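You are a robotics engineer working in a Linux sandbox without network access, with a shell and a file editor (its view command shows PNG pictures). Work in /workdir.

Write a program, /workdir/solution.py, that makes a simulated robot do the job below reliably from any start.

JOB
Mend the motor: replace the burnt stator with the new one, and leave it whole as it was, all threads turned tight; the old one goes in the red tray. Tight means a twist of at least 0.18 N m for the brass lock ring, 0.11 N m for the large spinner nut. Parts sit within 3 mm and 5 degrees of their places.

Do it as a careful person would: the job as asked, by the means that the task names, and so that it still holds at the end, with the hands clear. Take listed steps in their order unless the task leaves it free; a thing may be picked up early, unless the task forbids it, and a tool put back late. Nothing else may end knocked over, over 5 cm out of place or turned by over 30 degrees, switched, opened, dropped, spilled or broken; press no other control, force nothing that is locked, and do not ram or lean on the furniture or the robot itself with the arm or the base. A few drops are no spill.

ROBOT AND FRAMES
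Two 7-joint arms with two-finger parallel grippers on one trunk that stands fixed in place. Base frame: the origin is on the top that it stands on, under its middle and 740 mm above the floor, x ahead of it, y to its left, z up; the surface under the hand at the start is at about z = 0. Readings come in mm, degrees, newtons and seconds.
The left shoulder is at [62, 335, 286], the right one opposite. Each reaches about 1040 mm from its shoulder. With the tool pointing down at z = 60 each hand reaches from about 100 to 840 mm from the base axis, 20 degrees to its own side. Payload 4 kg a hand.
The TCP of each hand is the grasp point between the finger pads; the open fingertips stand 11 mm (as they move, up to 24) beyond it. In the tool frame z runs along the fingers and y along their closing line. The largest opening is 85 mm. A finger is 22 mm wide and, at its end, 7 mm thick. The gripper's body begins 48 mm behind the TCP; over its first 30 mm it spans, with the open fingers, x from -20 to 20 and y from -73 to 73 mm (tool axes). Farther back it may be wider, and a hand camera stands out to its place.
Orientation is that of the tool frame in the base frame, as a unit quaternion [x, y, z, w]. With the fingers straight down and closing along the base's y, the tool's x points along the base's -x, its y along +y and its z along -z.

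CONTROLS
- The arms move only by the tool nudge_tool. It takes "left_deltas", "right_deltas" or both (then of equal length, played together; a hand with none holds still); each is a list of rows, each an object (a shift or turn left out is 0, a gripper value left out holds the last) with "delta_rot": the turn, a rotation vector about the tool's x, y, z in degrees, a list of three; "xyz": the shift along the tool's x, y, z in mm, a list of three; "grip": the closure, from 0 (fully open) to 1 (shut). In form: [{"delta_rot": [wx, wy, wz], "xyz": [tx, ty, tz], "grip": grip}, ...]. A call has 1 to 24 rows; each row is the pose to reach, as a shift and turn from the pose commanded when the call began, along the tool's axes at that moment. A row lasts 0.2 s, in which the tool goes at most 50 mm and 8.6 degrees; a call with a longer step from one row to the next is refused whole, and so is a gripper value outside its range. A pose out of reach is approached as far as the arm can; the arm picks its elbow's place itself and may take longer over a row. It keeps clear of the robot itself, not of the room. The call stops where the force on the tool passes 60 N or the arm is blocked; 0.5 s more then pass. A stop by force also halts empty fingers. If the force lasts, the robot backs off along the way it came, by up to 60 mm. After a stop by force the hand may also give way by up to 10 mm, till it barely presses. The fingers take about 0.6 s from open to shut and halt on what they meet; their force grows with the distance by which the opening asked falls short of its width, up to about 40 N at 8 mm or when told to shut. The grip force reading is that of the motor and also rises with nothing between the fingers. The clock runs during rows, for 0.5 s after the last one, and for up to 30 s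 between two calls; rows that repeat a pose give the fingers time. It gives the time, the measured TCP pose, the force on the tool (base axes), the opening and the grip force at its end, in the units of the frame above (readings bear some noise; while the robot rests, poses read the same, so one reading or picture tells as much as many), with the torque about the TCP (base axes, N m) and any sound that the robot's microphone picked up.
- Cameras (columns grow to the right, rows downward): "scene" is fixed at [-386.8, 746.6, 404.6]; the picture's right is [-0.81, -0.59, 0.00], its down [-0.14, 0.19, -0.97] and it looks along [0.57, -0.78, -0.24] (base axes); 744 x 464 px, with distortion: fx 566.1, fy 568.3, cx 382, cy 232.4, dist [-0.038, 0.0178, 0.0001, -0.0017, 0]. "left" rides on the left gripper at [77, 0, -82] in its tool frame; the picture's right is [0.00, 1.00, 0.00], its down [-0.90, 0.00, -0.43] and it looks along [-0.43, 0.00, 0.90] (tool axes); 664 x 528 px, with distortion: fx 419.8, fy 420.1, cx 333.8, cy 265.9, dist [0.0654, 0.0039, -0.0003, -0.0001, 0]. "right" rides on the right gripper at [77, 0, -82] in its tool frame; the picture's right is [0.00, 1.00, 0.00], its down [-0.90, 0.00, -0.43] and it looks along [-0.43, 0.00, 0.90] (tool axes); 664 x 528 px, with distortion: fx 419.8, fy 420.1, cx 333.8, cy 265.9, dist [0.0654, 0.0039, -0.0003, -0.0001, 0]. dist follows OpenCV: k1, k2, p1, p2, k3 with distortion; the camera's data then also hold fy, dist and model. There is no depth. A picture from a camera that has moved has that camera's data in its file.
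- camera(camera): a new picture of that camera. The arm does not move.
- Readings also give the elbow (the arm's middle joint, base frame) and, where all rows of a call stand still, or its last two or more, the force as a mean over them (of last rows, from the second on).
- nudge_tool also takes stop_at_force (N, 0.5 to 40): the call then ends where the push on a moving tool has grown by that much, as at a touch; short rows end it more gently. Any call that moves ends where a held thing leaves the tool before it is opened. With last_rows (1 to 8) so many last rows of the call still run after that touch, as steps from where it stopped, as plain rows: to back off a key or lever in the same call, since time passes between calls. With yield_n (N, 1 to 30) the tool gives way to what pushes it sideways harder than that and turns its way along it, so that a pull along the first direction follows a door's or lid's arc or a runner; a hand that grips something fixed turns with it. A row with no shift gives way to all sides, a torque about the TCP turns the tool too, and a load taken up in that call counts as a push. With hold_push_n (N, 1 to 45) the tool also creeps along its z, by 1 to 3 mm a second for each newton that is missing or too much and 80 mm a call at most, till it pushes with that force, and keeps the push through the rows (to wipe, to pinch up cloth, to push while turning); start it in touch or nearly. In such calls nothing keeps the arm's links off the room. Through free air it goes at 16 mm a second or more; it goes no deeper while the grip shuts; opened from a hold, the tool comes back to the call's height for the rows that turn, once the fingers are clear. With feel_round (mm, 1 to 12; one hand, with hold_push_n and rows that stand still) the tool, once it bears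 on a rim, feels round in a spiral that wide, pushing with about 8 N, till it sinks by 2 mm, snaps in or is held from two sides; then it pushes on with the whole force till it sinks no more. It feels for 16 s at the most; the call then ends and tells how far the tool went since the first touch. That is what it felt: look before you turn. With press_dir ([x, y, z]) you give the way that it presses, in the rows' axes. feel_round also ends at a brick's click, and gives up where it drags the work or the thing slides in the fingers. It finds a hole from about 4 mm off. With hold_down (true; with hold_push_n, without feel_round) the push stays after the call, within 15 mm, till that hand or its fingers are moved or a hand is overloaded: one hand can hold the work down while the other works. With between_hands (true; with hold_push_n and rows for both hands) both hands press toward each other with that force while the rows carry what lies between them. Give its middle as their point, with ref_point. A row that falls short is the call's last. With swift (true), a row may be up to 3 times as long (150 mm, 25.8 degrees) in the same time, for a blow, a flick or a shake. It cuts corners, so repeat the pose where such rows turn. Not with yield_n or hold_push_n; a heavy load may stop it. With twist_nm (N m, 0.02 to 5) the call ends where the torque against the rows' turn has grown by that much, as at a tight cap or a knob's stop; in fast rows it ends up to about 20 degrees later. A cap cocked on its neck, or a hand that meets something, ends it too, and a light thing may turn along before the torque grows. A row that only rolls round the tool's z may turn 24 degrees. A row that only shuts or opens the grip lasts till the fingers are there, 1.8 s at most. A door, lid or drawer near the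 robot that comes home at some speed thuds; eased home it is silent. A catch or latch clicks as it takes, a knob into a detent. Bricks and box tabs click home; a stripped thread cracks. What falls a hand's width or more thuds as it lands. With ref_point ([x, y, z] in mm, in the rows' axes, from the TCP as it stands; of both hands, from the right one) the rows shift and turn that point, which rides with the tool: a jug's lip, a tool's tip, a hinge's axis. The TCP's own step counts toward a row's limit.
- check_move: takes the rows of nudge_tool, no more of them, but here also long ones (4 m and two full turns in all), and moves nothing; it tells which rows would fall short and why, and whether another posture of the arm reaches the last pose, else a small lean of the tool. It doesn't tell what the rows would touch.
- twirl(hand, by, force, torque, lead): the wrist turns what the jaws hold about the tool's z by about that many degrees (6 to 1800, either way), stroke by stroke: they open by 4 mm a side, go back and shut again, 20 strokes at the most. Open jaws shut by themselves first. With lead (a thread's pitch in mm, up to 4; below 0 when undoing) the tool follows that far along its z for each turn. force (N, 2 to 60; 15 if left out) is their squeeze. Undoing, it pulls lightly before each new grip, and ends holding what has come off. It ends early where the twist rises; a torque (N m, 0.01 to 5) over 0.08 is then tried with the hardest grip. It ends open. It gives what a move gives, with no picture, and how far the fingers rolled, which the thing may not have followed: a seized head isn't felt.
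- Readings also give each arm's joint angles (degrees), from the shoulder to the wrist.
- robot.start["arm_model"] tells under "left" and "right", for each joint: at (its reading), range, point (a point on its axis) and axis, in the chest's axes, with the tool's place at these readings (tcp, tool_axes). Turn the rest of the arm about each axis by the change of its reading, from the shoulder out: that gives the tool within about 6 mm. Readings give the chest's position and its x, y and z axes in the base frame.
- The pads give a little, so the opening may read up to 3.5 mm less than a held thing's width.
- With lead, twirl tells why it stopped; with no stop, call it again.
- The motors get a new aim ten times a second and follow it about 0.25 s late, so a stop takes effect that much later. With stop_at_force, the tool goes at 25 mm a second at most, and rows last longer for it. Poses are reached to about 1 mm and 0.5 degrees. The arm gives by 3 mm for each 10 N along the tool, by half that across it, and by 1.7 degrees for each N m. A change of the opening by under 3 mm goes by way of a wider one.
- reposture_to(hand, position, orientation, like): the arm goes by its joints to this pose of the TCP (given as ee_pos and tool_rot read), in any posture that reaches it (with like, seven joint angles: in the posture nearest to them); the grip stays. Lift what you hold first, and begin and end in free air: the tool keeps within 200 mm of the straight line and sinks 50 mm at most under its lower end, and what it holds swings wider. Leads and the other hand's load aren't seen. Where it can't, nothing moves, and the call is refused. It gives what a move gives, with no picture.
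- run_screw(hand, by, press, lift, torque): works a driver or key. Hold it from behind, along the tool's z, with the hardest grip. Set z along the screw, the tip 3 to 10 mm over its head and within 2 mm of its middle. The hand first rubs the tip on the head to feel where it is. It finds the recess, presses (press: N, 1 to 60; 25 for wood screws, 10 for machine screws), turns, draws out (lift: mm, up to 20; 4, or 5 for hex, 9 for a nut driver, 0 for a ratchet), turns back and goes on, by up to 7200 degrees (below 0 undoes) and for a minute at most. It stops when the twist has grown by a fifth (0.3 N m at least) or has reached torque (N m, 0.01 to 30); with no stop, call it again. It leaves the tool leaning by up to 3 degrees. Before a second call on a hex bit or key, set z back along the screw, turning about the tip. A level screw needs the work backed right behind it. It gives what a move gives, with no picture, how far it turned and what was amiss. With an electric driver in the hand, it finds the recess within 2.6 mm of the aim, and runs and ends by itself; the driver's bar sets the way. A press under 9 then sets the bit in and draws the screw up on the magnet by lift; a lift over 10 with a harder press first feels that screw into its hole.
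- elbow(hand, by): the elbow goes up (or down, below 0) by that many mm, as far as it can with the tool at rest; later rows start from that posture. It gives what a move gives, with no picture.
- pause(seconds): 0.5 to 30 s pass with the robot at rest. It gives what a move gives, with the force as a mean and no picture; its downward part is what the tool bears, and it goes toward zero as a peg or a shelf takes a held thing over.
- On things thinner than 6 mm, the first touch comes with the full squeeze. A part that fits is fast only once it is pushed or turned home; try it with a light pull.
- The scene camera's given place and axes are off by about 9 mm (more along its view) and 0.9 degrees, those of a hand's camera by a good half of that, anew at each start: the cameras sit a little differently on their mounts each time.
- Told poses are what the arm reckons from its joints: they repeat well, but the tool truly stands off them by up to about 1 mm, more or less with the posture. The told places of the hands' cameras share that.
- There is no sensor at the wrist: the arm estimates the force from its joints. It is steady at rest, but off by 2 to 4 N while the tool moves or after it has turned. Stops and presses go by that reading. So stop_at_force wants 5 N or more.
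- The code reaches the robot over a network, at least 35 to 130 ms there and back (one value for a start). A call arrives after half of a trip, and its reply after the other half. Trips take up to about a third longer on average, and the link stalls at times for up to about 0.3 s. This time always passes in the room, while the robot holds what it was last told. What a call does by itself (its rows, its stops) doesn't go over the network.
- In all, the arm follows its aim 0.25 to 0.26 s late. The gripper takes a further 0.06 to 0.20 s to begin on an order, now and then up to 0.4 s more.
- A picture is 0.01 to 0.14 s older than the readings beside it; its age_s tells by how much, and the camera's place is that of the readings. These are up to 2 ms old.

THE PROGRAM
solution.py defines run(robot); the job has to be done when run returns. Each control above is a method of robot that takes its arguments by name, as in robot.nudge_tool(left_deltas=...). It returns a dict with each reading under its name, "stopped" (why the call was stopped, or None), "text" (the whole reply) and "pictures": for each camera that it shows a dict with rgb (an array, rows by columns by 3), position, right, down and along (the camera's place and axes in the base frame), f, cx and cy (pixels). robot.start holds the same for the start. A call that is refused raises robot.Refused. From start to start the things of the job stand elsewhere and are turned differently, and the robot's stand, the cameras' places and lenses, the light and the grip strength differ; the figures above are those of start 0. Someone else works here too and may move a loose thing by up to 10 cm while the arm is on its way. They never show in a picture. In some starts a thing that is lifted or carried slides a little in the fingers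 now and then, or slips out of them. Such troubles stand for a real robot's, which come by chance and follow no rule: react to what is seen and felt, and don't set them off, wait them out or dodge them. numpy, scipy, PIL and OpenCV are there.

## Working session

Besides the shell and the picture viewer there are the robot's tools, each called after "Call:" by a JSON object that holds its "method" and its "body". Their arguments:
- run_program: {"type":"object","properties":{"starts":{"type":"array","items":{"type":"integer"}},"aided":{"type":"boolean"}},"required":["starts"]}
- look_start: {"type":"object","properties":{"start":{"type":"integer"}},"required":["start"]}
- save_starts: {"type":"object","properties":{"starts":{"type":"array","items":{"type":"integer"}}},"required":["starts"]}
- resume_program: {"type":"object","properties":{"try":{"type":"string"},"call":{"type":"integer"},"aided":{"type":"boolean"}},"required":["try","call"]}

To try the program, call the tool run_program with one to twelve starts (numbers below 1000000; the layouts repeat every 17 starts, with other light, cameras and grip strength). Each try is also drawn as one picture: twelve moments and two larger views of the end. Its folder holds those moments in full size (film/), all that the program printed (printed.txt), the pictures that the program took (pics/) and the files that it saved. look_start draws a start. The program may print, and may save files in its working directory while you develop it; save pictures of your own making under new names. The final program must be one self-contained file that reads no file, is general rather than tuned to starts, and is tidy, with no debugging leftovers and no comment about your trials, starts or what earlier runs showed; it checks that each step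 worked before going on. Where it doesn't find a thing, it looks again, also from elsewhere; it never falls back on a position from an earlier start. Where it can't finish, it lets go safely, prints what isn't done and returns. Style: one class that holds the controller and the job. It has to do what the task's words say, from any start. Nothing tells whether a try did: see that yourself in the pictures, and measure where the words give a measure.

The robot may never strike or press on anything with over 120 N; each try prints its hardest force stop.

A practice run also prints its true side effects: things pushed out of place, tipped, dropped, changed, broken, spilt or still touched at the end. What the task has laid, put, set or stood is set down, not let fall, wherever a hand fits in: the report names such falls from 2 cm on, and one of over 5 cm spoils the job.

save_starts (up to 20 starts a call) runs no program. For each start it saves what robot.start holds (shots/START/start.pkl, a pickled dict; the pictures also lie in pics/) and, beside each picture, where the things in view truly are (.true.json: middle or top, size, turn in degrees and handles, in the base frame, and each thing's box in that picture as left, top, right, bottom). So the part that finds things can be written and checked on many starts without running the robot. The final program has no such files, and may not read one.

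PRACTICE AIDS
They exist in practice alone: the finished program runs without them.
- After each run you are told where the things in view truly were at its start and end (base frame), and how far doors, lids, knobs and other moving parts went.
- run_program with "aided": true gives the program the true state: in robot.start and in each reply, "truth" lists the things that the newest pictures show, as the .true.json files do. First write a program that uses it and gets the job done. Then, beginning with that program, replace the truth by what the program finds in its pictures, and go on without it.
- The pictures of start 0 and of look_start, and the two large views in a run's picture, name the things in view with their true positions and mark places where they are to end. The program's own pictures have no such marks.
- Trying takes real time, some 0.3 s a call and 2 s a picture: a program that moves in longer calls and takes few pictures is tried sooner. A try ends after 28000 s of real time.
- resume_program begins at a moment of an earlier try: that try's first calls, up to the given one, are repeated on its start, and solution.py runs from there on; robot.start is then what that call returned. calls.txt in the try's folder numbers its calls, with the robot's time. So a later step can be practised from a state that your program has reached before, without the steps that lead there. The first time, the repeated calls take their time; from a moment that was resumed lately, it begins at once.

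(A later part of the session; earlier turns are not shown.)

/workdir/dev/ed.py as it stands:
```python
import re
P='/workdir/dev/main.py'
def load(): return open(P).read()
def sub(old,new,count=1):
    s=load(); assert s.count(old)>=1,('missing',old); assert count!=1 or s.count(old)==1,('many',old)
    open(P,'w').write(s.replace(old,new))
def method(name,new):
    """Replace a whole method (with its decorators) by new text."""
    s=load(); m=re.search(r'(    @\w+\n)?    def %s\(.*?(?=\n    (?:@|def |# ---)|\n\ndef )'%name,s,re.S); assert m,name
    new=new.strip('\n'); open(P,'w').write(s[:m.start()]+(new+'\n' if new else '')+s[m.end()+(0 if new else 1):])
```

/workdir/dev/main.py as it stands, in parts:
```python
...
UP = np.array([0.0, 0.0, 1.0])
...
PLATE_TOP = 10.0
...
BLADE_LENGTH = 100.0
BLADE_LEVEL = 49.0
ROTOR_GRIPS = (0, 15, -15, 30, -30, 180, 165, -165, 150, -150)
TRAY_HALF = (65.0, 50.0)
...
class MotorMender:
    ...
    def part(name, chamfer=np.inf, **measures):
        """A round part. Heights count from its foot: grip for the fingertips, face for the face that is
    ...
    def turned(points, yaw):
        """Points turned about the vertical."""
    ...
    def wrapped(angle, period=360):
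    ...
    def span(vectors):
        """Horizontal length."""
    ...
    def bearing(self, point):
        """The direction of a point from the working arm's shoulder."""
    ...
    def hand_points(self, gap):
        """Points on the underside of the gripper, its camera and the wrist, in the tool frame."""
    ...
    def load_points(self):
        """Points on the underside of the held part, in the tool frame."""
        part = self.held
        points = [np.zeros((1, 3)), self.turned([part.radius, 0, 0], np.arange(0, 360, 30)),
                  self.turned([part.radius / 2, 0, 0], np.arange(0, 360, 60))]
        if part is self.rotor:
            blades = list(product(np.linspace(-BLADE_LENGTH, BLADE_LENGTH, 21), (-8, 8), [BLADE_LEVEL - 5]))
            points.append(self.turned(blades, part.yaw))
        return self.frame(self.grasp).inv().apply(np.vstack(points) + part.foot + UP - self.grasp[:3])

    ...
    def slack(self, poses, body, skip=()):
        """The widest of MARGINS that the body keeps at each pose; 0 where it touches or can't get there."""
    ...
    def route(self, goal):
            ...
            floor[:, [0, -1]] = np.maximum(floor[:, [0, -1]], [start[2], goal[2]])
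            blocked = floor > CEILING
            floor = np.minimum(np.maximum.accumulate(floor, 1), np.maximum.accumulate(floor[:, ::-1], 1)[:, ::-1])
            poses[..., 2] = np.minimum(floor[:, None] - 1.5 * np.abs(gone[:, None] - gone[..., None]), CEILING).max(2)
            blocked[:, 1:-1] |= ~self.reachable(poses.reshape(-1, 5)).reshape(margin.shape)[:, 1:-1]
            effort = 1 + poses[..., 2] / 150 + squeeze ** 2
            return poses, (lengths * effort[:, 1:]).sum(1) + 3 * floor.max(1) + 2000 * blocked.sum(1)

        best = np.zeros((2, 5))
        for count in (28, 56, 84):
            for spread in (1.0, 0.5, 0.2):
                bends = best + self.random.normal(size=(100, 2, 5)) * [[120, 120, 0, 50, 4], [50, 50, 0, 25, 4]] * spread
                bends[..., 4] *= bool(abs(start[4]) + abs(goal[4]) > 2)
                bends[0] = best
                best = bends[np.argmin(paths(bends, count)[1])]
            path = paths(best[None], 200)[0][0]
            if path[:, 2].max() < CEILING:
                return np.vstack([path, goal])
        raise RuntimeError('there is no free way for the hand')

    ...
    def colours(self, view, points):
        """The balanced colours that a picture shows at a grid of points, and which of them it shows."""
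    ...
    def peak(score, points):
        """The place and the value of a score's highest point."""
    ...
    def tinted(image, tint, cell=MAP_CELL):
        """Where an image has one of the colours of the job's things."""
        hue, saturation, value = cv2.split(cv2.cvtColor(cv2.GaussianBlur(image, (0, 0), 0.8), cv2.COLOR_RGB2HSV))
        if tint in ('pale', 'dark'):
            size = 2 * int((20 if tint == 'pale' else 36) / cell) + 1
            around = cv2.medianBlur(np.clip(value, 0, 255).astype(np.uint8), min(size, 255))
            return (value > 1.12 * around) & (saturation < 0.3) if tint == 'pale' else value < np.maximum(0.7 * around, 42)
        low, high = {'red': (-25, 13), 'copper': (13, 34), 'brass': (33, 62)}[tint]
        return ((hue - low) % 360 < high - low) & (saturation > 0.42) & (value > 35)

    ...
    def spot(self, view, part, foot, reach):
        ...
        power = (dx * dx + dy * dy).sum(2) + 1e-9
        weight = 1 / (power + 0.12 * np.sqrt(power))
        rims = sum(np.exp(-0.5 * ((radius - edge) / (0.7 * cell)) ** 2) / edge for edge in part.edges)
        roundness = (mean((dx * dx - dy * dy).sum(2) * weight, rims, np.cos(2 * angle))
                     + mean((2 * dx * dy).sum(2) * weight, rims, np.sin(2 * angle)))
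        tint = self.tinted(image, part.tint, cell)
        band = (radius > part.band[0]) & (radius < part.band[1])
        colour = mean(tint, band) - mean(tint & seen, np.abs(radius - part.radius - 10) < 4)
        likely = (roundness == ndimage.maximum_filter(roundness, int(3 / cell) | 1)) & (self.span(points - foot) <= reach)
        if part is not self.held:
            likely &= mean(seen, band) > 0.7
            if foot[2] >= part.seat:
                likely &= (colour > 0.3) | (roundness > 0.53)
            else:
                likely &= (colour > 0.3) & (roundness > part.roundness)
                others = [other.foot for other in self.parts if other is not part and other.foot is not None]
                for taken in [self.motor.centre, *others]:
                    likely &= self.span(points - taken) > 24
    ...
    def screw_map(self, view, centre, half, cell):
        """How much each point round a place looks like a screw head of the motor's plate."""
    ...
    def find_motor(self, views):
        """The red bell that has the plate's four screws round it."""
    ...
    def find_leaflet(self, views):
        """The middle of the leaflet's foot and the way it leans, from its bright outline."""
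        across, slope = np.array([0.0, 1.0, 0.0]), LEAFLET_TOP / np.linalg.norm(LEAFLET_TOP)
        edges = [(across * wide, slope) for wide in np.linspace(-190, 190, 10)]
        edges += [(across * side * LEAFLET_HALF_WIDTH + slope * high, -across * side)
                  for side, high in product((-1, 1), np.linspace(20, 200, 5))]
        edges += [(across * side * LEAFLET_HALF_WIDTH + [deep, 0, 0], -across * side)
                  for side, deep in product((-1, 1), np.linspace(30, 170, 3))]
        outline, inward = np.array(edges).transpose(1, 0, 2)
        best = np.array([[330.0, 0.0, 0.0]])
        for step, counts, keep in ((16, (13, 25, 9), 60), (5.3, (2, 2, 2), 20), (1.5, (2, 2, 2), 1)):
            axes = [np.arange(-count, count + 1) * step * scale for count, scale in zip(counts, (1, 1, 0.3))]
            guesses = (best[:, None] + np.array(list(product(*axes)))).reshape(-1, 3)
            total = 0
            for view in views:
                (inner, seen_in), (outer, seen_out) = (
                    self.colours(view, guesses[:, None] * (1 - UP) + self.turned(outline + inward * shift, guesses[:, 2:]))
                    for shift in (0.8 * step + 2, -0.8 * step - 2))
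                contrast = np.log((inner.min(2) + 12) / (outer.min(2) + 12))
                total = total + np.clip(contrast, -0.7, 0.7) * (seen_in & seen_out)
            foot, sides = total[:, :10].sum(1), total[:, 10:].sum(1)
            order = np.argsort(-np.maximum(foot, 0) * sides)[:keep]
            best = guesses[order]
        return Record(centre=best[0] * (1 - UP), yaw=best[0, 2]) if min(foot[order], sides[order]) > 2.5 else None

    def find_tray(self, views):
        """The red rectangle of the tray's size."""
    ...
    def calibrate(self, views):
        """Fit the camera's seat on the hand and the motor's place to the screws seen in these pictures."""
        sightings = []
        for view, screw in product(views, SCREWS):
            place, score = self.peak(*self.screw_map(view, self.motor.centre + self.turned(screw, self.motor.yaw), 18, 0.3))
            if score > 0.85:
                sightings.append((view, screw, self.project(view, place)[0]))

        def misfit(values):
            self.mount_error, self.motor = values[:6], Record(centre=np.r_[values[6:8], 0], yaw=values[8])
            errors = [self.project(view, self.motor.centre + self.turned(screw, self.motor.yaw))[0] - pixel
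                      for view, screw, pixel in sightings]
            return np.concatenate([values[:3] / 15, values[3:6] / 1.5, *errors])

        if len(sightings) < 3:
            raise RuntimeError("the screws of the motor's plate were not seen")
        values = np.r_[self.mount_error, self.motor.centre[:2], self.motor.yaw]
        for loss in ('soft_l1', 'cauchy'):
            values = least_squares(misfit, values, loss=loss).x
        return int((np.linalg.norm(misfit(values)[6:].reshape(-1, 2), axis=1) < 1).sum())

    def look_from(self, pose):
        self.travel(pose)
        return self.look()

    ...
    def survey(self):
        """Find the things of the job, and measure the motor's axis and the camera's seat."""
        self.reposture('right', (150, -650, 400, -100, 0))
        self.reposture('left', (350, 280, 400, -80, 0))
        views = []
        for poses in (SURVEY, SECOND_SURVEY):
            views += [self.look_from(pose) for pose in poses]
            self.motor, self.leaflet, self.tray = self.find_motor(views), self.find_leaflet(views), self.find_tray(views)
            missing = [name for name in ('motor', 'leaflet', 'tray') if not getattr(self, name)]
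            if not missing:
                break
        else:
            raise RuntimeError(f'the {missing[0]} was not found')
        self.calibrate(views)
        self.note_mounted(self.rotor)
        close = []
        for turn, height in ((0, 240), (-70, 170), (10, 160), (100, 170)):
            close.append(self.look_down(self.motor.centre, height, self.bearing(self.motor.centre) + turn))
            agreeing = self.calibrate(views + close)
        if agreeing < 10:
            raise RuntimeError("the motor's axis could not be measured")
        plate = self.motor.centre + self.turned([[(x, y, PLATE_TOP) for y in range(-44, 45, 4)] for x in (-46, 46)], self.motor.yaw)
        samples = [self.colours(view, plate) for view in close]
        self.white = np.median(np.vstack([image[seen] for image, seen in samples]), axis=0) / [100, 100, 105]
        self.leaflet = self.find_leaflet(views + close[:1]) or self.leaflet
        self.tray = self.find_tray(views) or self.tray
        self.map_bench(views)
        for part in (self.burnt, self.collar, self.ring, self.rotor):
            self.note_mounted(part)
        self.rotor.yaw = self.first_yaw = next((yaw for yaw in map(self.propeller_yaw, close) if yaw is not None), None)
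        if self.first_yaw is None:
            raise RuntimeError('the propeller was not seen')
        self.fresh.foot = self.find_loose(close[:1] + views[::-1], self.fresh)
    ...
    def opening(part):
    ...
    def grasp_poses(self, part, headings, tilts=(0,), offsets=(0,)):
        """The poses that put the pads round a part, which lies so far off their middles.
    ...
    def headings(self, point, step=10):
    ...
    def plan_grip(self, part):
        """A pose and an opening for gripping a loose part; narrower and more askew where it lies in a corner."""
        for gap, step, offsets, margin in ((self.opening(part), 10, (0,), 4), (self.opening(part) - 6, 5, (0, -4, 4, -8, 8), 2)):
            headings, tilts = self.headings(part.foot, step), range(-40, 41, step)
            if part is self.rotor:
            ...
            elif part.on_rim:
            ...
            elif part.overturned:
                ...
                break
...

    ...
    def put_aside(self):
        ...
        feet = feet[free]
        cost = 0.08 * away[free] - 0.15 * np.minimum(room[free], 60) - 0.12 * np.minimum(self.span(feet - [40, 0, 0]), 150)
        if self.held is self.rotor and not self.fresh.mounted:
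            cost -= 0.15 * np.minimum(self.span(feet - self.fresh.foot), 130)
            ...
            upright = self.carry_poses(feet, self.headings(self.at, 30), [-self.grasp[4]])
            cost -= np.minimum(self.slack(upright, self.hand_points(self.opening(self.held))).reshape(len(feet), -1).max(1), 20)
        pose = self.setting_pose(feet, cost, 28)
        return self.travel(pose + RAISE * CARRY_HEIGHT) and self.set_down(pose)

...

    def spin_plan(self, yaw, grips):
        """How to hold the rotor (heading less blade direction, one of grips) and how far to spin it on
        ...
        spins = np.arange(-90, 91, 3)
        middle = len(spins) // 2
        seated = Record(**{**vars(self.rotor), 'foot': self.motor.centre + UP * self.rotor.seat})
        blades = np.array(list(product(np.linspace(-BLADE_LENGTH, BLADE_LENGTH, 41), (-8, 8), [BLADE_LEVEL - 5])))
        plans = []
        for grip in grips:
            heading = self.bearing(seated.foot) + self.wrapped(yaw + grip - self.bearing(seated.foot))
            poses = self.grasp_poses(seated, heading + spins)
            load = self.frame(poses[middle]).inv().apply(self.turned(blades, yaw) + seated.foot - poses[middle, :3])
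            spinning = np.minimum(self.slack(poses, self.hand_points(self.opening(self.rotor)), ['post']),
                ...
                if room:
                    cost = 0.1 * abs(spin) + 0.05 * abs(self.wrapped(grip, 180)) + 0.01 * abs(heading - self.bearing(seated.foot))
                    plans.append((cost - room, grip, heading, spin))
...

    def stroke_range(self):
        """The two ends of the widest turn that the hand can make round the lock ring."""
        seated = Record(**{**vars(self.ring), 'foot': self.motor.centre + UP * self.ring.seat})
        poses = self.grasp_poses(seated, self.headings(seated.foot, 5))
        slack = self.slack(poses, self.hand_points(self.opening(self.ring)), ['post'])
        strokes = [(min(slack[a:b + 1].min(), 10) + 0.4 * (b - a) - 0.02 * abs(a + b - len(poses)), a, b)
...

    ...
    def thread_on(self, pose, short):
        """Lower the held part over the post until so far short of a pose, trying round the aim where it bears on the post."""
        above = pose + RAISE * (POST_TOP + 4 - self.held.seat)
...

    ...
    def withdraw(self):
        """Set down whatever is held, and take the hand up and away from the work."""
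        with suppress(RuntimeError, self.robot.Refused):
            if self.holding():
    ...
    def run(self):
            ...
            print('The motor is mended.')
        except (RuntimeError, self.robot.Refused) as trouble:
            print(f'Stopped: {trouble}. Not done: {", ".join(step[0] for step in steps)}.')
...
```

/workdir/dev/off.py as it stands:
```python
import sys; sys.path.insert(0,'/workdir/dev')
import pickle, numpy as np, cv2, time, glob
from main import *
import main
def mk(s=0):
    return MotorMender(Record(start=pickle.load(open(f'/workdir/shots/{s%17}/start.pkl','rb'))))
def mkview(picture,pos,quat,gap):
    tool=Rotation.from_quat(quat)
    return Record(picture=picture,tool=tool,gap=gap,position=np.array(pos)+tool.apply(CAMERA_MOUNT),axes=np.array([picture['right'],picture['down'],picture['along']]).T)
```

```bash
cd /workdir/dev; export OMP_NUM_THREADS=1; python - <<'E'
import sys
sys.path.insert(0,'/workdir/dev')
from ed import *
sub("""        best = np.zeros((2, 5))
""","""        best, scatter = np.zeros((2, 5)), np.array([[120, 120, 0, 50, 4], [50, 50, 0, 25, 4]])
""")
sub("* [[120, 120, 0, 50, 4], [50, 50, 0, 25, 4]] * spread","* scatter * spread")
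sub("""            return (value > 1.12 * around) & (saturation < 0.3) if tint == 'pale' else value < np.maximum(0.7 * around, 42)
""","""            if tint == 'pale':
                return (value > 1.12 * around) & (saturation < 0.3)
            return value < np.maximum(0.7 * around, 42)
""")
sub("""        likely = (roundness == ndimage.maximum_filter(roundness, int(3 / cell) | 1)) & (self.span(points - foot) <= reach)
""","""        likely = roundness == ndimage.maximum_filter(roundness, int(3 / cell) | 1)
        likely &= self.span(points - foot) <= reach
""")
sub("""            total = 0
            for view in views:""","""            feet, yaws, total = guesses[:, None] * (1 - UP), guesses[:, 2:], 0
            for view in views:""")
sub("self.colours(view, guesses[:, None] * (1 - UP) + self.turned(outline + inward * shift, guesses[:, 2:]))","self.colours(view, feet + self.turned(outline + inward * shift, yaws))")
sub("""            place, score = self.peak(*self.screw_map(view, self.motor.centre + self.turned(screw, self.motor.yaw), 18, 0.3))
""","""            expected = self.motor.centre + self.turned(screw, self.motor.yaw)
            place, score = self.peak(*self.screw_map(view, expected, 18, 0.3))
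""")
sub("""            self.motor, self.leaflet, self.tray = self.find_motor(views), self.find_leaflet(views), self.find_tray(views)
""","""            self.motor = self.find_motor(views)
            self.leaflet = self.find_leaflet(views)
            self.tray = self.find_tray(views)
""")
sub("""        plate = self.motor.centre + self.turned([[(x, y, PLATE_TOP) for y in range(-44, 45, 4)] for x in (-46, 46)], self.motor.yaw)
        samples = [self.colours(view, plate) for view in close]
        self.white = np.median(np.vstack([image[seen] for image, seen in samples]), axis=0) / [100, 100, 105]
""","""        self.balance_colours(close)
""")
sub("""    def look_from(self, pose):""",'''    def balance_colours(self, views):
        """Measure the camera's colour cast on the motor's grey plate."""
        strips = self.turned([[(x, y, PLATE_TOP) for y in range(-44, 45, 4)] for x in (-46, 46)], self.motor.yaw)
        samples = [self.colours(view, self.motor.centre + strips) for view in views]
        self.white = np.median(np.vstack([image[seen] for image, seen in samples]), axis=0) / [100, 100, 105]

    def look_from(self, pose):''')
sub("""        for gap, step, offsets, margin in ((self.opening(part), 10, (0,), 4), (self.opening(part) - 6, 5, (0, -4, 4, -8, 8), 2)):
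""","""        wide = self.opening(part)
        for gap, step, offsets, margin in ((wide, 10, (0,), 4), (wide - 6, 5, (0, -4, 4, -8, 8), 2)):
""")
sub("""        cost = 0.08 * away[free] - 0.15 * np.minimum(room[free], 60) - 0.12 * np.minimum(self.span(feet - [40, 0, 0]), 150)
""","""        from_mast = self.span(feet - [40, 0, 0])
        cost = 0.08 * away[free] - 0.15 * np.minimum(room[free], 60) - 0.12 * np.minimum(from_mast, 150)
""")
sub("""            cost -= np.minimum(self.slack(upright, self.hand_points(self.opening(self.held))).reshape(len(feet), -1).max(1), 20)
""","""            slack = self.slack(upright, self.hand_points(self.opening(self.held)))
            cost -= np.minimum(slack.reshape(len(feet), -1).max(1), 20)
""")
sub("""        plans = []
        for grip in grips:
            heading = self.bearing(seated.foot) + self.wrapped(yaw + grip - self.bearing(seated.foot))
""","""        plans, bearing = [], self.bearing(seated.foot)
        for grip in grips:
            heading = bearing + self.wrapped(yaw + grip - bearing)
""")
sub("0.01 * abs(heading - self.bearing(seated.foot))","0.01 * abs(heading - bearing)")
sub('''"""Lower the held part over the post until so far short of a pose, trying round the aim where it bears on the post."""''','''"""Lower the held part over the post until so far short of a pose, trying round the aim if it catches."""''')
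sub("""        middle = len(spins) // 2
        seated = Record(**{**vars(self.rotor), 'foot': self.motor.centre + UP * self.rotor.seat})
""","""        middle, seated = len(spins) // 2, self.seated(self.rotor)
""")
sub("""        seated = Record(**{**vars(self.ring), 'foot': self.motor.centre + UP * self.ring.seat})
        poses = self.grasp_poses(seated, self.headings(seated.foot, 5))
""","""        poses = self.grasp_poses(self.seated(self.ring), self.headings(self.motor.centre, 5))
""")
sub("""    def spin_plan(self, yaw, grips):""",'''    def seated(self, part):
        """A copy of a part as it sits on the post."""
        return Record(**{**vars(part), 'foot': self.motor.centre + UP * part.seat})

    def spin_plan(self, yaw, grips):''')
sub("""ROTOR_GRIPS = (0""","""BLADES = np.array(list(product(np.linspace(-BLADE_LENGTH, BLADE_LENGTH, 41), (-8, 8), [BLADE_LEVEL - 5])))
ROTOR_GRIPS = (0""")
sub("""            blades = list(product(np.linspace(-BLADE_LENGTH, BLADE_LENGTH, 21), (-8, 8), [BLADE_LEVEL - 5]))
            points.append(self.turned(blades, part.yaw))
""","""            points.append(self.turned(BLADES, part.yaw))
""")
sub("""        blades = np.array(list(product(np.linspace(-BLADE_LENGTH, BLADE_LENGTH, 41), (-8, 8), [BLADE_LEVEL - 5])))
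""","")
sub("self.turned(blades, yaw)","self.turned(BLADES, yaw)")
sub("with suppress(RuntimeError, self.robot.Refused):","with suppress(RuntimeError, ValueError, self.robot.Refused):")
sub("except (RuntimeError, self.robot.Refused) as trouble:","except (RuntimeError, ValueError, self.robot.Refused) as trouble:")
E
awk 'length>120{print FNR": "$0}' main.py; grep -n "start " main.py; wc -l main.py; time python sim.py 2 | cut -c1-200; cp main.py ../solution.py; md5sum ../solution.py
```

```text
365:        maps, body, start = self.relief(), self.body(), self.at
370:            poses = start + (goal - start) * along + np.sin(np.pi * along * [1, 2]) @ bends
877:        start = self.at + RAISE * 1.4 * part.radius
879:        ends = start + np.pad(ways, ((0, 0), (0, 2))) * (self.gap / 2 + 0.7 * part.radius)
1138:        """Screw the ring, which rests on the start of its thread, down until it has twice held the twist asked for."""
1270 main.py
0 The motor is mended. cpu 22 n 152 zmax 126 roto[198.  26.] lock[ 166. -230.] coll[  54. -118.] 
1 The motor is mended. cpu 20 n 152 zmax 126 roto[166.  58.] lock[  54. -150.] coll[ 150. -230.] 
2 The motor is mended. cpu 20 n 151 zmax 126 roto[198.  26.] lock[  54. -150.] coll[ 262. -134.] 
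3 The motor is mended. cpu 22 n 151 zmax 126 roto[262. -22.] lock[ 182. -118.] coll[246. 138.] 
4 The motor is mended. cpu 20 n 152 zmax 126 roto[278.  -6.] lock[ 166. -118.] coll[ 230. -118.] 
5 The motor is mended. cpu 21 n 151 zmax 126 roto[262. -86.] lock[  54. -150.] coll[ 166. -214.] 
6 The motor is mended. cpu 21 n 172 zmax 126 roto[214. -38.] lock[ 134. -166.] coll[  38. -166.] grip the new stator:14 tilt -10; fit the new stator:14 tilt -10
7 The motor is mended. cpu 21 n 154 zmax 126 roto[ 134. -134.] lock[214. 106.] coll[  54. -134.] 
8 The motor is mended. cpu 21 n 154 zmax 126 roto[230. 122.] lock[ 166. -134.] coll[ 230. -102.] 
9 The motor is mended. cpu 20 n 183 zmax 172 roto[182. -70.] lock[  86. -134.] coll[  22. -150.] grip the new stator:14 tilt -10; fit the new stator:14 tilt -10
10 The motor is mended. cpu 21 n 151 zmax 126 roto[198.  26.] lock[  54. -150.] coll[ 214. -230.] 
11 The motor is mended. cpu 22 n 183 zmax 193 roto[182. -70.] lock[ 118. -134.] coll[198.  74.] 
12 The motor is mended. cpu 19 n 152 zmax 126 roto[278.  -6.] lock[ 166. -118.] coll[ 230. -118.] 
13 The motor is mended. cpu 21 n 160 zmax 155 roto[134.  74.] lock[ 102. -214.] coll[278. 170.] set the burnt stator down:14 tilt -6; grip the new stator:14 tilt -10; fit the new stator:36 tilt -10
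14 The motor is mended. cpu 21 n 152 zmax 126 roto[ 278. -198.] lock[182. -70.] coll[ 198. -326.] 
15 The motor is mended. cpu 19 n 151 zmax 126 roto[198.  26.] lock[ 166. -230.] coll[ 262. -134.] 
16 The motor is mended. cpu 23 n 179 zmax 218 roto[150. -86.] lock[  22. -134.] coll[ 198. -214.] 
cffd3b95273b8b4dc9e94619cc4bbf8e  ../solution.py
real	3m12.715s
user	5m51.632s
sys	0m4.135s
```

Call:
{"method": "run_program", "body": {"starts": [102,103,104,105,106,107,108,109,110,111,112,113]}}

```text
start 102: the program ran to its end; ended at 463 s after 260 calls; force stops 0; side effects: none; picture: runs/038_start102/film.png
truly, at the start (base frame, mm): long propeller middle [160.0, -100.0, 86.0], turned -75.0 degrees; blue washer middle [160.0, -100.0, 93.0], turned -90.0 degrees; rotor bell middle [160.0, -100.0, 71.0], turned -90.0 degrees; large spinner nut middle [160.0, -100.0, 108.0], turned -90.0 degrees; scrap top [395.0, 269.0, 4.0], turned 138.0 degrees; leaflet middle [382.0, -109.0, 133.0], turned -82.0 degrees; red tray middle [395.0, 269.0, 14.0], turned 138.0 degrees; orange wire reel middle [530.0, -660.0, 25.0], turned -90.0 degrees
truly, at the end (base frame, mm): new stator middle [160.0, -100.0, 48.0], turned 150.0 degrees; white spacer collar middle [160.0, -100.0, 60.0], turned -49.0 degrees; long propeller middle [160.0, -100.0, 86.0], turned -77.0 degrees; blue washer middle [160.0, -100.0, 93.0], turned -92.0 degrees; brass lock ring middle [160.0, -100.0, 67.0], turned -49.0 degrees; rotor bell middle [160.0, -100.0, 71.0], turned -92.0 degrees; large spinner nut middle [160.0, -100.0, 108.0], turned -91.0 degrees; burnt stator middle [394.0, 270.0, 13.0], turned -121.0 degrees; scrap top [395.0, 269.0, 4.0], turned 138.0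 degrees; leaflet middle [382.0, -109.0, 133.0], turned -82.0 degrees
The lock ring held 0.43 N m.
The spinner nut held 0.15 N m.
The motor is mended.

start 103: the program ran to its end; ended at 439 s after 238 calls; force stops 0; side effects: none; picture: runs/038_start103/film.png
truly, at the start (base frame, mm): new stator middle [-1.0, -220.0, 9.0], turned 156.0 degrees; long propeller middle [160.0, -100.0, 86.0], turned -75.0 degrees; blue washer middle [160.0, -100.0, 93.0], turned -90.0 degrees; rotor bell middle [160.0, -100.0, 71.0], turned -90.0 degrees; large spinner nut middle [160.0, -100.0, 108.0], turned -90.0 degrees; scrap top [388.0, 253.0, 4.0], turned 149.0 degrees; leaflet middle [327.0, -166.0, 133.0], turned -90.0 degrees; red tray middle [388.0, 253.0, 14.0], turned 149.0 degrees; orange wire reel middle [530.0, -660.0, 25.0], turned -90.0 degrees
truly, at the end (base frame, mm): new stator middle [160.0, -100.0, 48.0], turned -85.0 degrees; white spacer collar middle [160.0, -100.0, 60.0], turned 26.0 degrees; long propeller middle [160.0, -100.0, 86.0], turned -76.0 degrees; blue washer middle [160.0, -100.0, 93.0], turned -91.0 degrees; brass lock ring middle [160.0, -100.0, 67.0], turned 8.0 degrees; rotor bell middle [160.0, -100.0, 71.0], turned -91.0 degrees; large spinner nut middle [160.0, -100.0, 108.0], turned -91.0 degrees; burnt stator middle [387.0, 254.0, 13.0], turned -121.0 degrees; scrap top [388.0, 253.0, 4.0], turned 149.0 degrees; leaflet middle [327.0, -166.0, 133.0], turned -90.0 degrees
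The lock ring held 0.37 N m.
The spinner nut held 0.15 N m.
The motor is mended.

start 104: the program ran to its end; ended at 423 s after 234 calls; force stops 0; side effects: none; picture: runs/038_start104/film.png
truly, at the start (base frame, mm): new stator middle [233.0, -245.0, 9.0], turned 145.0 degrees; long propeller middle [160.0, -100.0, 86.0], turned -75.0 degrees; blue washer middle [160.0, -100.0, 93.0], turned -90.0 degrees; rotor bell middle [160.0, -100.0, 71.0], turned -90.0 degrees; large spinner nut middle [160.0, -100.0, 108.0], turned -90.0 degrees; scrap top [417.0, 235.0, 4.0], turned 175.0 degrees; leaflet middle [431.0, -95.0, 133.0], turned -95.0 degrees; orange wire reel middle [530.0, -660.0, 25.0], turned -90.0 degrees; red tray middle [417.0, 235.0, 14.0], turned 175.0 degrees
truly, at the end (base frame, mm): new stator middle [160.0, -100.0, 48.0], turned 72.0 degrees; white spacer collar middle [160.0, -100.0, 60.0], turned -101.0 degrees; long propeller middle [160.0, -100.0, 86.0], turned -76.0 degrees; blue washer middle [160.0, -100.0, 93.0], turned -91.0 degrees; brass lock ring middle [160.0, -100.0, 67.0], turned -14.0 degrees; rotor bell middle [160.0, -100.0, 71.0], turned -91.0 degrees; large spinner nut middle [160.0, -100.0, 108.0], turned -90.0 degrees; burnt stator middle [416.0, 235.0, 13.0], turned 60.0 degrees; scrap top [417.0, 235.0, 4.0], turned 175.0 degrees; leaflet middle [431.0, -95.0, 133.0], turned -95.0 degrees
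The lock ring held 0.26 N m.
The spinner nut held 0.15 N m.
The motor is mended.

start 105: the program ran to its end; ended at 462 s after 253 calls; force stops 0; side effects: none; picture: runs/038_start105/film.png
truly, at the start (base frame, mm): long propeller middle [160.0, 0.0, 86.0], turned -75.0 degrees; blue washer middle [160.0, 0.0, 93.0], turned -90.0 degrees; rotor bell middle [160.0, 0.0, 71.0], turned -90.0 degrees; large spinner nut middle [160.0, 0.0, 108.0], turned -90.0 degrees; scrap top [353.0, 284.0, 4.0], turned 175.0 degrees; red tray middle [353.0, 284.0, 14.0], turned 175.0 degrees; leaflet middle [422.0, -13.0, 133.0], turned -83.0 degrees
truly, at the end (base frame, mm): new stator middle [160.0, 0.0, 48.0], turned -178.0 degrees; white spacer collar middle [161.0, 0.0, 60.0], turned -142.0 degrees; long propeller middle [160.0, 0.0, 86.0], turned -76.0 degrees; blue washer middle [160.0, 0.0, 93.0], turned -91.0 degrees; brass lock ring middle [160.0, 0.0, 67.0], turned -60.0 degrees; rotor bell middle [160.0, 0.0, 71.0], turned -91.0 degrees; large spinner nut middle [160.0, 0.0, 108.0], turned -91.0 degrees; burnt stator middle [354.0, 282.0, 13.0], turned 60.0 degrees; scrap top [353.0, 284.0, 4.0], turned 175.0 degrees; leaflet middle [422.0, -13.0, 133.0], turned -83.0 degrees; red tray middle [353.0, 284.0, 14.0], turned 175.0 degrees
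The lock ring held 0.23 N m.
The spinner nut held 0.15 N m.
The motor is mended.

start 106: the program ran to its end; ended at 438 s after 243 calls; force stops 0; side effects: none; picture: runs/038_start106/film.png
truly, at the start (base frame, mm): new stator middle [36.0, -190.0, 9.0], turned -73.0 degrees; long propeller middle [160.0, 0.0, 86.0], turned -75.0 degrees; blue washer middle [160.0, 0.0, 93.0], turned -90.0 degrees; rotor bell middle [160.0, 0.0, 71.0], turned -90.0 degrees; large spinner nut middle [160.0, 0.0, 108.0], turned -90.0 degrees; scrap top [405.0, 252.0, 4.0], turned 139.0 degrees; red tray middle [405.0, 252.0, 14.0], turned 139.0 degrees; leaflet middle [443.0, -114.0, 133.0], turned -84.0 degrees
truly, at the end (base frame, mm): new stator middle [160.0, 0.0, 48.0], turned -123.0 degrees; white spacer collar middle [160.0, 0.0, 60.0], turned -64.0 degrees; long propeller middle [160.0, 0.0, 86.0], turned -76.0 degrees; blue washer middle [160.0, 0.0, 93.0], turned -91.0 degrees; brass lock ring middle [160.0, 0.0, 67.0], turned -66.0 degrees; rotor bell middle [160.0, 0.0, 71.0], turned -91.0 degrees; large spinner nut middle [160.0, 0.0, 108.0], turned -91.0 degrees; burnt stator middle [405.0, 253.0, 13.0], turned 30.0 degrees; scrap top [405.0, 252.0, 4.0], turned 139.0 degrees; leaflet middle [443.0, -114.0, 133.0], turned -84.0 degrees; red tray middle [405.0, 252.0, 14.0], turned 139.0 degrees
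The lock ring held 0.36 N m.
The spinner nut held 0.15 N m.
The motor is mended.

start 107: the program ran to its end; ended at 440 s after 233 calls; force stops 0; side effects: none; picture: runs/038_start107/film.png
truly, at the start (base frame, mm): new stator middle [214.0, -268.0, 9.0], turned 24.0 degrees; long propeller middle [160.0, -100.0, 86.0], turned -75.0 degrees; blue washer middle [160.0, -100.0, 93.0], turned -90.0 degrees; rotor bell middle [160.0, -100.0, 71.0], turned -90.0 degrees; large spinner nut middle [160.0, -100.0, 108.0], turned -90.0 degrees; scrap top [417.0, 265.0, 4.0], turned 134.0 degrees; leaflet middle [408.0, -210.0, 133.0], turned -98.0 degrees; red tray middle [417.0, 265.0, 14.0], turned 134.0 degrees; orange wire reel middle [530.0, -660.0, 25.0], turned -90.0 degrees
truly, at the end (base frame, mm): new stator middle [160.0, -100.0, 48.0], turned 23.0 degrees; white spacer collar middle [160.0, -101.0, 60.0], turned -48.0 degrees; long propeller middle [160.0, -100.0, 86.0], turned -76.0 degrees; blue washer middle [160.0, -100.0, 93.0], turned -91.0 degrees; brass lock ring middle [160.0, -100.0, 67.0], turned -16.0 degrees; rotor bell middle [160.0, -100.0, 71.0], turned -91.0 degrees; large spinner nut middle [160.0, -100.0, 108.0], turned -91.0 degrees; burnt stator middle [417.0, 266.0, 13.0], turned 30.0 degrees; scrap top [417.0, 265.0, 4.0], turned 134.0 degrees; leaflet middle [408.0, -210.0, 133.0], turned -98.0 degrees
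The lock ring held 0.46 N m.
The spinner nut held 0.15 N m.
The motor is mended.

start 108: the program ran to its end; ended at 468 s after 271 calls; force stops 0; side effects: none; picture: runs/038_start108/film.png
truly, at the start (base frame, mm): new stator middle [85.0, -239.0, 9.0], turned -104.0 degrees; long propeller middle [110.0, -50.0, 86.0], turned -75.0 degrees; blue washer middle [110.0, -50.0, 93.0], turned -90.0 degrees; rotor bell middle [110.0, -50.0, 71.0], turned -90.0 degrees; large spinner nut middle [110.0, -50.0, 108.0], turned -90.0 degrees; scrap top [331.0, 305.0, 4.0], turned 139.0 degrees; leaflet middle [403.0, -47.0, 133.0], turned -73.0 degrees; red tray middle [331.0, 305.0, 14.0], turned 139.0 degrees
truly, at the end (base frame, mm): new stator middle [110.0, -50.0, 48.0], turned 131.0 degrees; white spacer collar middle [110.0, -50.0, 60.0], turned -123.0 degrees; long propeller middle [110.0, -50.0, 86.0], turned -76.0 degrees; blue washer middle [110.0, -50.0, 93.0], turned -91.0 degrees; brass lock ring middle [110.0, -50.0, 67.0], turned -139.0 degrees; rotor bell middle [110.0, -50.0, 71.0], turned -91.0 degrees; large spinner nut middle [110.0, -50.0, 108.0], turned -91.0 degrees; burnt stator middle [332.0, 304.0, 13.0], turned 32.0 degrees; scrap top [331.0, 305.0, 4.0], turned 139.0 degrees; leaflet middle [403.0, -47.0, 133.0], turned -73.0 degrees
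The lock ring held 0.26 N m.
The spinner nut held 0.15 N m.
The motor is mended.

start 109: the program ran to its end; ended at 486 s after 260 calls; force stops 0; side effects: none; picture: runs/038_start109/film.png
truly, at the start (base frame, mm): new stator middle [21.0, -212.0, 9.0], turned 48.0 degrees; long propeller middle [160.0, 0.0, 86.0], turned -75.0 degrees; blue washer middle [160.0, 0.0, 93.0], turned -90.0 degrees; rotor bell middle [160.0, 0.0, 71.0], turned -90.0 degrees; large spinner nut middle [160.0, 0.0, 108.0], turned -90.0 degrees; scrap top [438.0, 409.0, 4.0], turned -162.0 degrees; leaflet middle [370.0, 14.0, 133.0], turned -96.0 degrees; red tray middle [438.0, 409.0, 14.0], turned -162.0 degrees; purple stock bin middle [500.0, 580.0, 35.0], turned -86.0 degrees
truly, at the end (base frame, mm): new stator middle [160.0, 0.0, 48.0], turned -176.0 degrees; white spacer collar middle [160.0, 0.0, 60.0], turned -163.0 degrees; long propeller middle [160.0, 0.0, 86.0], turned -78.0 degrees; blue washer middle [160.0, 0.0, 93.0], turned -93.0 degrees; brass lock ring middle [160.0, 0.0, 67.0], turned -126.0 degrees; rotor bell middle [160.0, 0.0, 71.0], turned -93.0 degrees; large spinner nut middle [160.0, 0.0, 108.0], turned -92.0 degrees; burnt stator middle [438.0, 407.0, 13.0], turned -90.0 degrees; leaflet middle [370.0, 14.0, 133.0], turned -96.0 degrees
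The lock ring held 0.39 N m.
The spinner nut held 0.15 N m.
The motor is mended.

start 110: the program ran to its end; ended at 439 s after 242 calls; force stops 0; side effects: none; picture: runs/038_start110/film.png
truly, at the start (base frame, mm): new stator middle [119.0, -231.0, 9.0], turned -96.0 degrees; long propeller middle [160.0, 0.0, 86.0], turned -75.0 degrees; blue washer middle [160.0, 0.0, 93.0], turned -90.0 degrees; rotor bell middle [160.0, 0.0, 71.0], turned -90.0 degrees; large spinner nut middle [160.0, 0.0, 108.0], turned -90.0 degrees; scrap top [358.0, 402.0, 4.0], turned 176.0 degrees; leaflet middle [397.0, -32.0, 133.0], turned -93.0 degrees; red tray middle [358.0, 402.0, 14.0], turned 176.0 degrees
truly, at the end (base frame, mm): new stator middle [160.0, 0.0, 48.0], turned 174.0 degrees; white spacer collar middle [160.0, 0.0, 60.0], turned -107.0 degrees; long propeller middle [160.0, 0.0, 86.0], turned -77.0 degrees; blue washer middle [160.0, 0.0, 93.0], turned -92.0 degrees; brass lock ring middle [160.0, 0.0, 67.0], turned -68.0 degrees; rotor bell middle [160.0, 0.0, 71.0], turned -92.0 degrees; large spinner nut middle [160.0, 0.0, 108.0], turned -92.0 degrees; burnt stator middle [360.0, 402.0, 13.0], turned -90.0 degrees; scrap top [358.0, 402.0, 4.0], turned 176.0 degrees; leaflet middle [397.0, -32.0, 133.0], turned -93.0 degrees
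The lock ring held 0.39 N m.
The spinner nut held 0.15 N m.
The motor is mended.

start 111: the program ran to its end; ended at 523 s after 297 calls; force stops 0; side effects: none; picture: runs/038_start111/film.png
truly, at the start (base frame, mm): new stator middle [-6.0, -244.0, 9.0], turned -9.0 degrees; long propeller middle [110.0, 50.0, 86.0], turned -75.0 degrees; blue washer middle [110.0, 50.0, 93.0], turned -90.0 degrees; rotor bell middle [110.0, 50.0, 71.0], turned -90.0 degrees; large spinner nut middle [110.0, 50.0, 108.0], turned -90.0 degrees; scrap top [382.0, 353.0, 4.0], turned 131.0 degrees; leaflet middle [355.0, 14.0, 133.0], turned -96.0 degrees; purple stock bin middle [450.0, 630.0, 35.0], turned -86.0 degrees; red tray middle [382.0, 353.0, 14.0], turned 131.0 degrees
truly, at the end (base frame, mm): new stator middle [110.0, 50.0, 48.0], turned 82.0 degrees; white spacer collar middle [110.0, 50.0, 60.0], turned -133.0 degrees; long propeller middle [110.0, 50.0, 86.0], turned -77.0 degrees; blue washer middle [110.0, 50.0, 93.0], turned -92.0 degrees; brass lock ring middle [110.0, 50.0, 67.0], turned 111.0 degrees; rotor bell middle [110.0, 50.0, 71.0], turned -92.0 degrees; large spinner nut middle [110.0, 50.0, 108.0], turned -91.0 degrees; burnt stator middle [382.0, 353.0, 13.0], turned 59.0 degrees; leaflet middle [355.0, 14.0, 133.0], turned -96.0 degrees
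The lock ring held 0.41 N m.
The spinner nut held 0.15 N m.
The motor is mended.

start 112: the program ran to its end; ended at 474 s after 260 calls; force stops 0; side effects: none; picture: runs/038_start112/film.png
truly, at the start (base frame, mm): new stator middle [156.0, -244.0, 9.0], turned 179.0 degrees; long propeller middle [160.0, -100.0, 86.0], turned -75.0 degrees; blue washer middle [160.0, -100.0, 93.0], turned -90.0 degrees; rotor bell middle [160.0, -100.0, 71.0], turned -90.0 degrees; large spinner nut middle [160.0, -100.0, 108.0], turned -90.0 degrees; scrap top [441.0, 161.0, 4.0], turned 178.0 degrees; leaflet middle [365.0, -228.0, 133.0], turned -95.0 degrees; orange wire reel middle [530.0, -660.0, 25.0], turned -90.0 degrees; red tray middle [441.0, 161.0, 14.0], turned 178.0 degrees
truly, at the end (base frame, mm): new stator middle [160.0, -100.0, 48.0], turned 143.0 degrees; white spacer collar middle [160.0, -100.0, 60.0], turned -70.0 degrees; long propeller middle [160.0, -100.0, 86.0], turned -77.0 degrees; blue washer middle [160.0, -100.0, 93.0], turned -92.0 degrees; brass lock ring middle [160.0, -100.0, 67.0], turned -18.0 degrees; rotor bell middle [160.0, -100.0, 71.0], turned -92.0 degrees; large spinner nut middle [160.0, -100.0, 108.0], turned -91.0 degrees; burnt stator middle [439.0, 160.0, 13.0], turned -91.0 degrees; scrap top [441.0, 161.0, 4.0], turned 178.0 degrees; leaflet middle [365.0, -228.0, 133.0], turned -95.0 degrees
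The lock ring held 0.40 N m.
The spinner nut held 0.15 N m.
The motor is mended.

start 113: the program ran to its end; ended at 502 s after 291 calls; force stops 0; side effects: none; picture: runs/038_start113/film.png
truly, at the start (base frame, mm): new stator middle [37.0, -120.0, 9.0], turned 7.0 degrees; long propeller middle [110.0, 50.0, 86.0], turned -75.0 degrees; rotor bell middle [110.0, 50.0, 71.0], turned -90.0 degrees; large spinner nut middle [110.0, 50.0, 108.0], turned -90.0 degrees; scrap top [471.0, 409.0, 4.0], turned 153.0 degrees; leaflet middle [349.0, 66.0, 133.0], turned -73.0 degrees; purple stock bin middle [450.0, 630.0, 35.0], turned -86.0 degrees; red tray middle [471.0, 409.0, 14.0], turned 153.0 degrees
truly, at the end (base frame, mm): new stator middle [110.0, 50.0, 48.0], turned -5.0 degrees; white spacer collar middle [110.0, 50.0, 60.0], turned -177.0 degrees; long propeller middle [110.0, 50.0, 86.0], turned -76.0 degrees; blue washer middle [110.0, 50.0, 93.0], turned -91.0 degrees; brass lock ring middle [110.0, 50.0, 67.0], turned 159.0 degrees; rotor bell middle [110.0, 50.0, 71.0], turned -91.0 degrees; large spinner nut middle [110.0, 50.0, 108.0], turned -91.0 degrees; leaflet middle [349.0, 66.0, 133.0], turned -73.0 degrees
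The lock ring held 0.27 N m.
The spinner nut held 0.15 N m.
The motor is mended.
```

```bash
cd /workdir; md5sum solution.py dev/main.py; wc -l solution.py; ls runs | tail -20; ls runs/038_start113; cat runs/038_start113/printed.txt; for d in runs/038_start*; do echo $d $(wc -l < $d/calls.txt) $(ls $d/pics | grep -c png) $(wc -c < $d/printed.txt); done
```

```text
cffd3b95273b8b4dc9e94619cc4bbf8e  solution.py
cffd3b95273b8b4dc9e94619cc4bbf8e  dev/main.py
1270 solution.py
037_start13
037_start55
037_start59
037_start76
037_start77
037_start79
037_start82
037_start84
038_start102
038_start103
038_start104
038_start105
038_start106
038_start107
038_start108
038_start109
038_start110
038_start111
038_start112
038_start113
calls.txt
film
film.png
pics
printed.txt
solution.py
The lock ring held 0.27 N m.
The spinner nut held 0.15 N m.
The motor is mended.
runs/038_start102 260 35 81
runs/038_start103 238 35 81
runs/038_start104 234 35 81
runs/038_start105 253 39 81
runs/038_start106 243 35 81
runs/038_start107 233 35 81
runs/038_start108 271 35 81
runs/038_start109 260 39 81
runs/038_start110 242 35 81
runs/038_start111 297 35 81
runs/038_start112 260 38 81
runs/038_start113 291 35 81
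```

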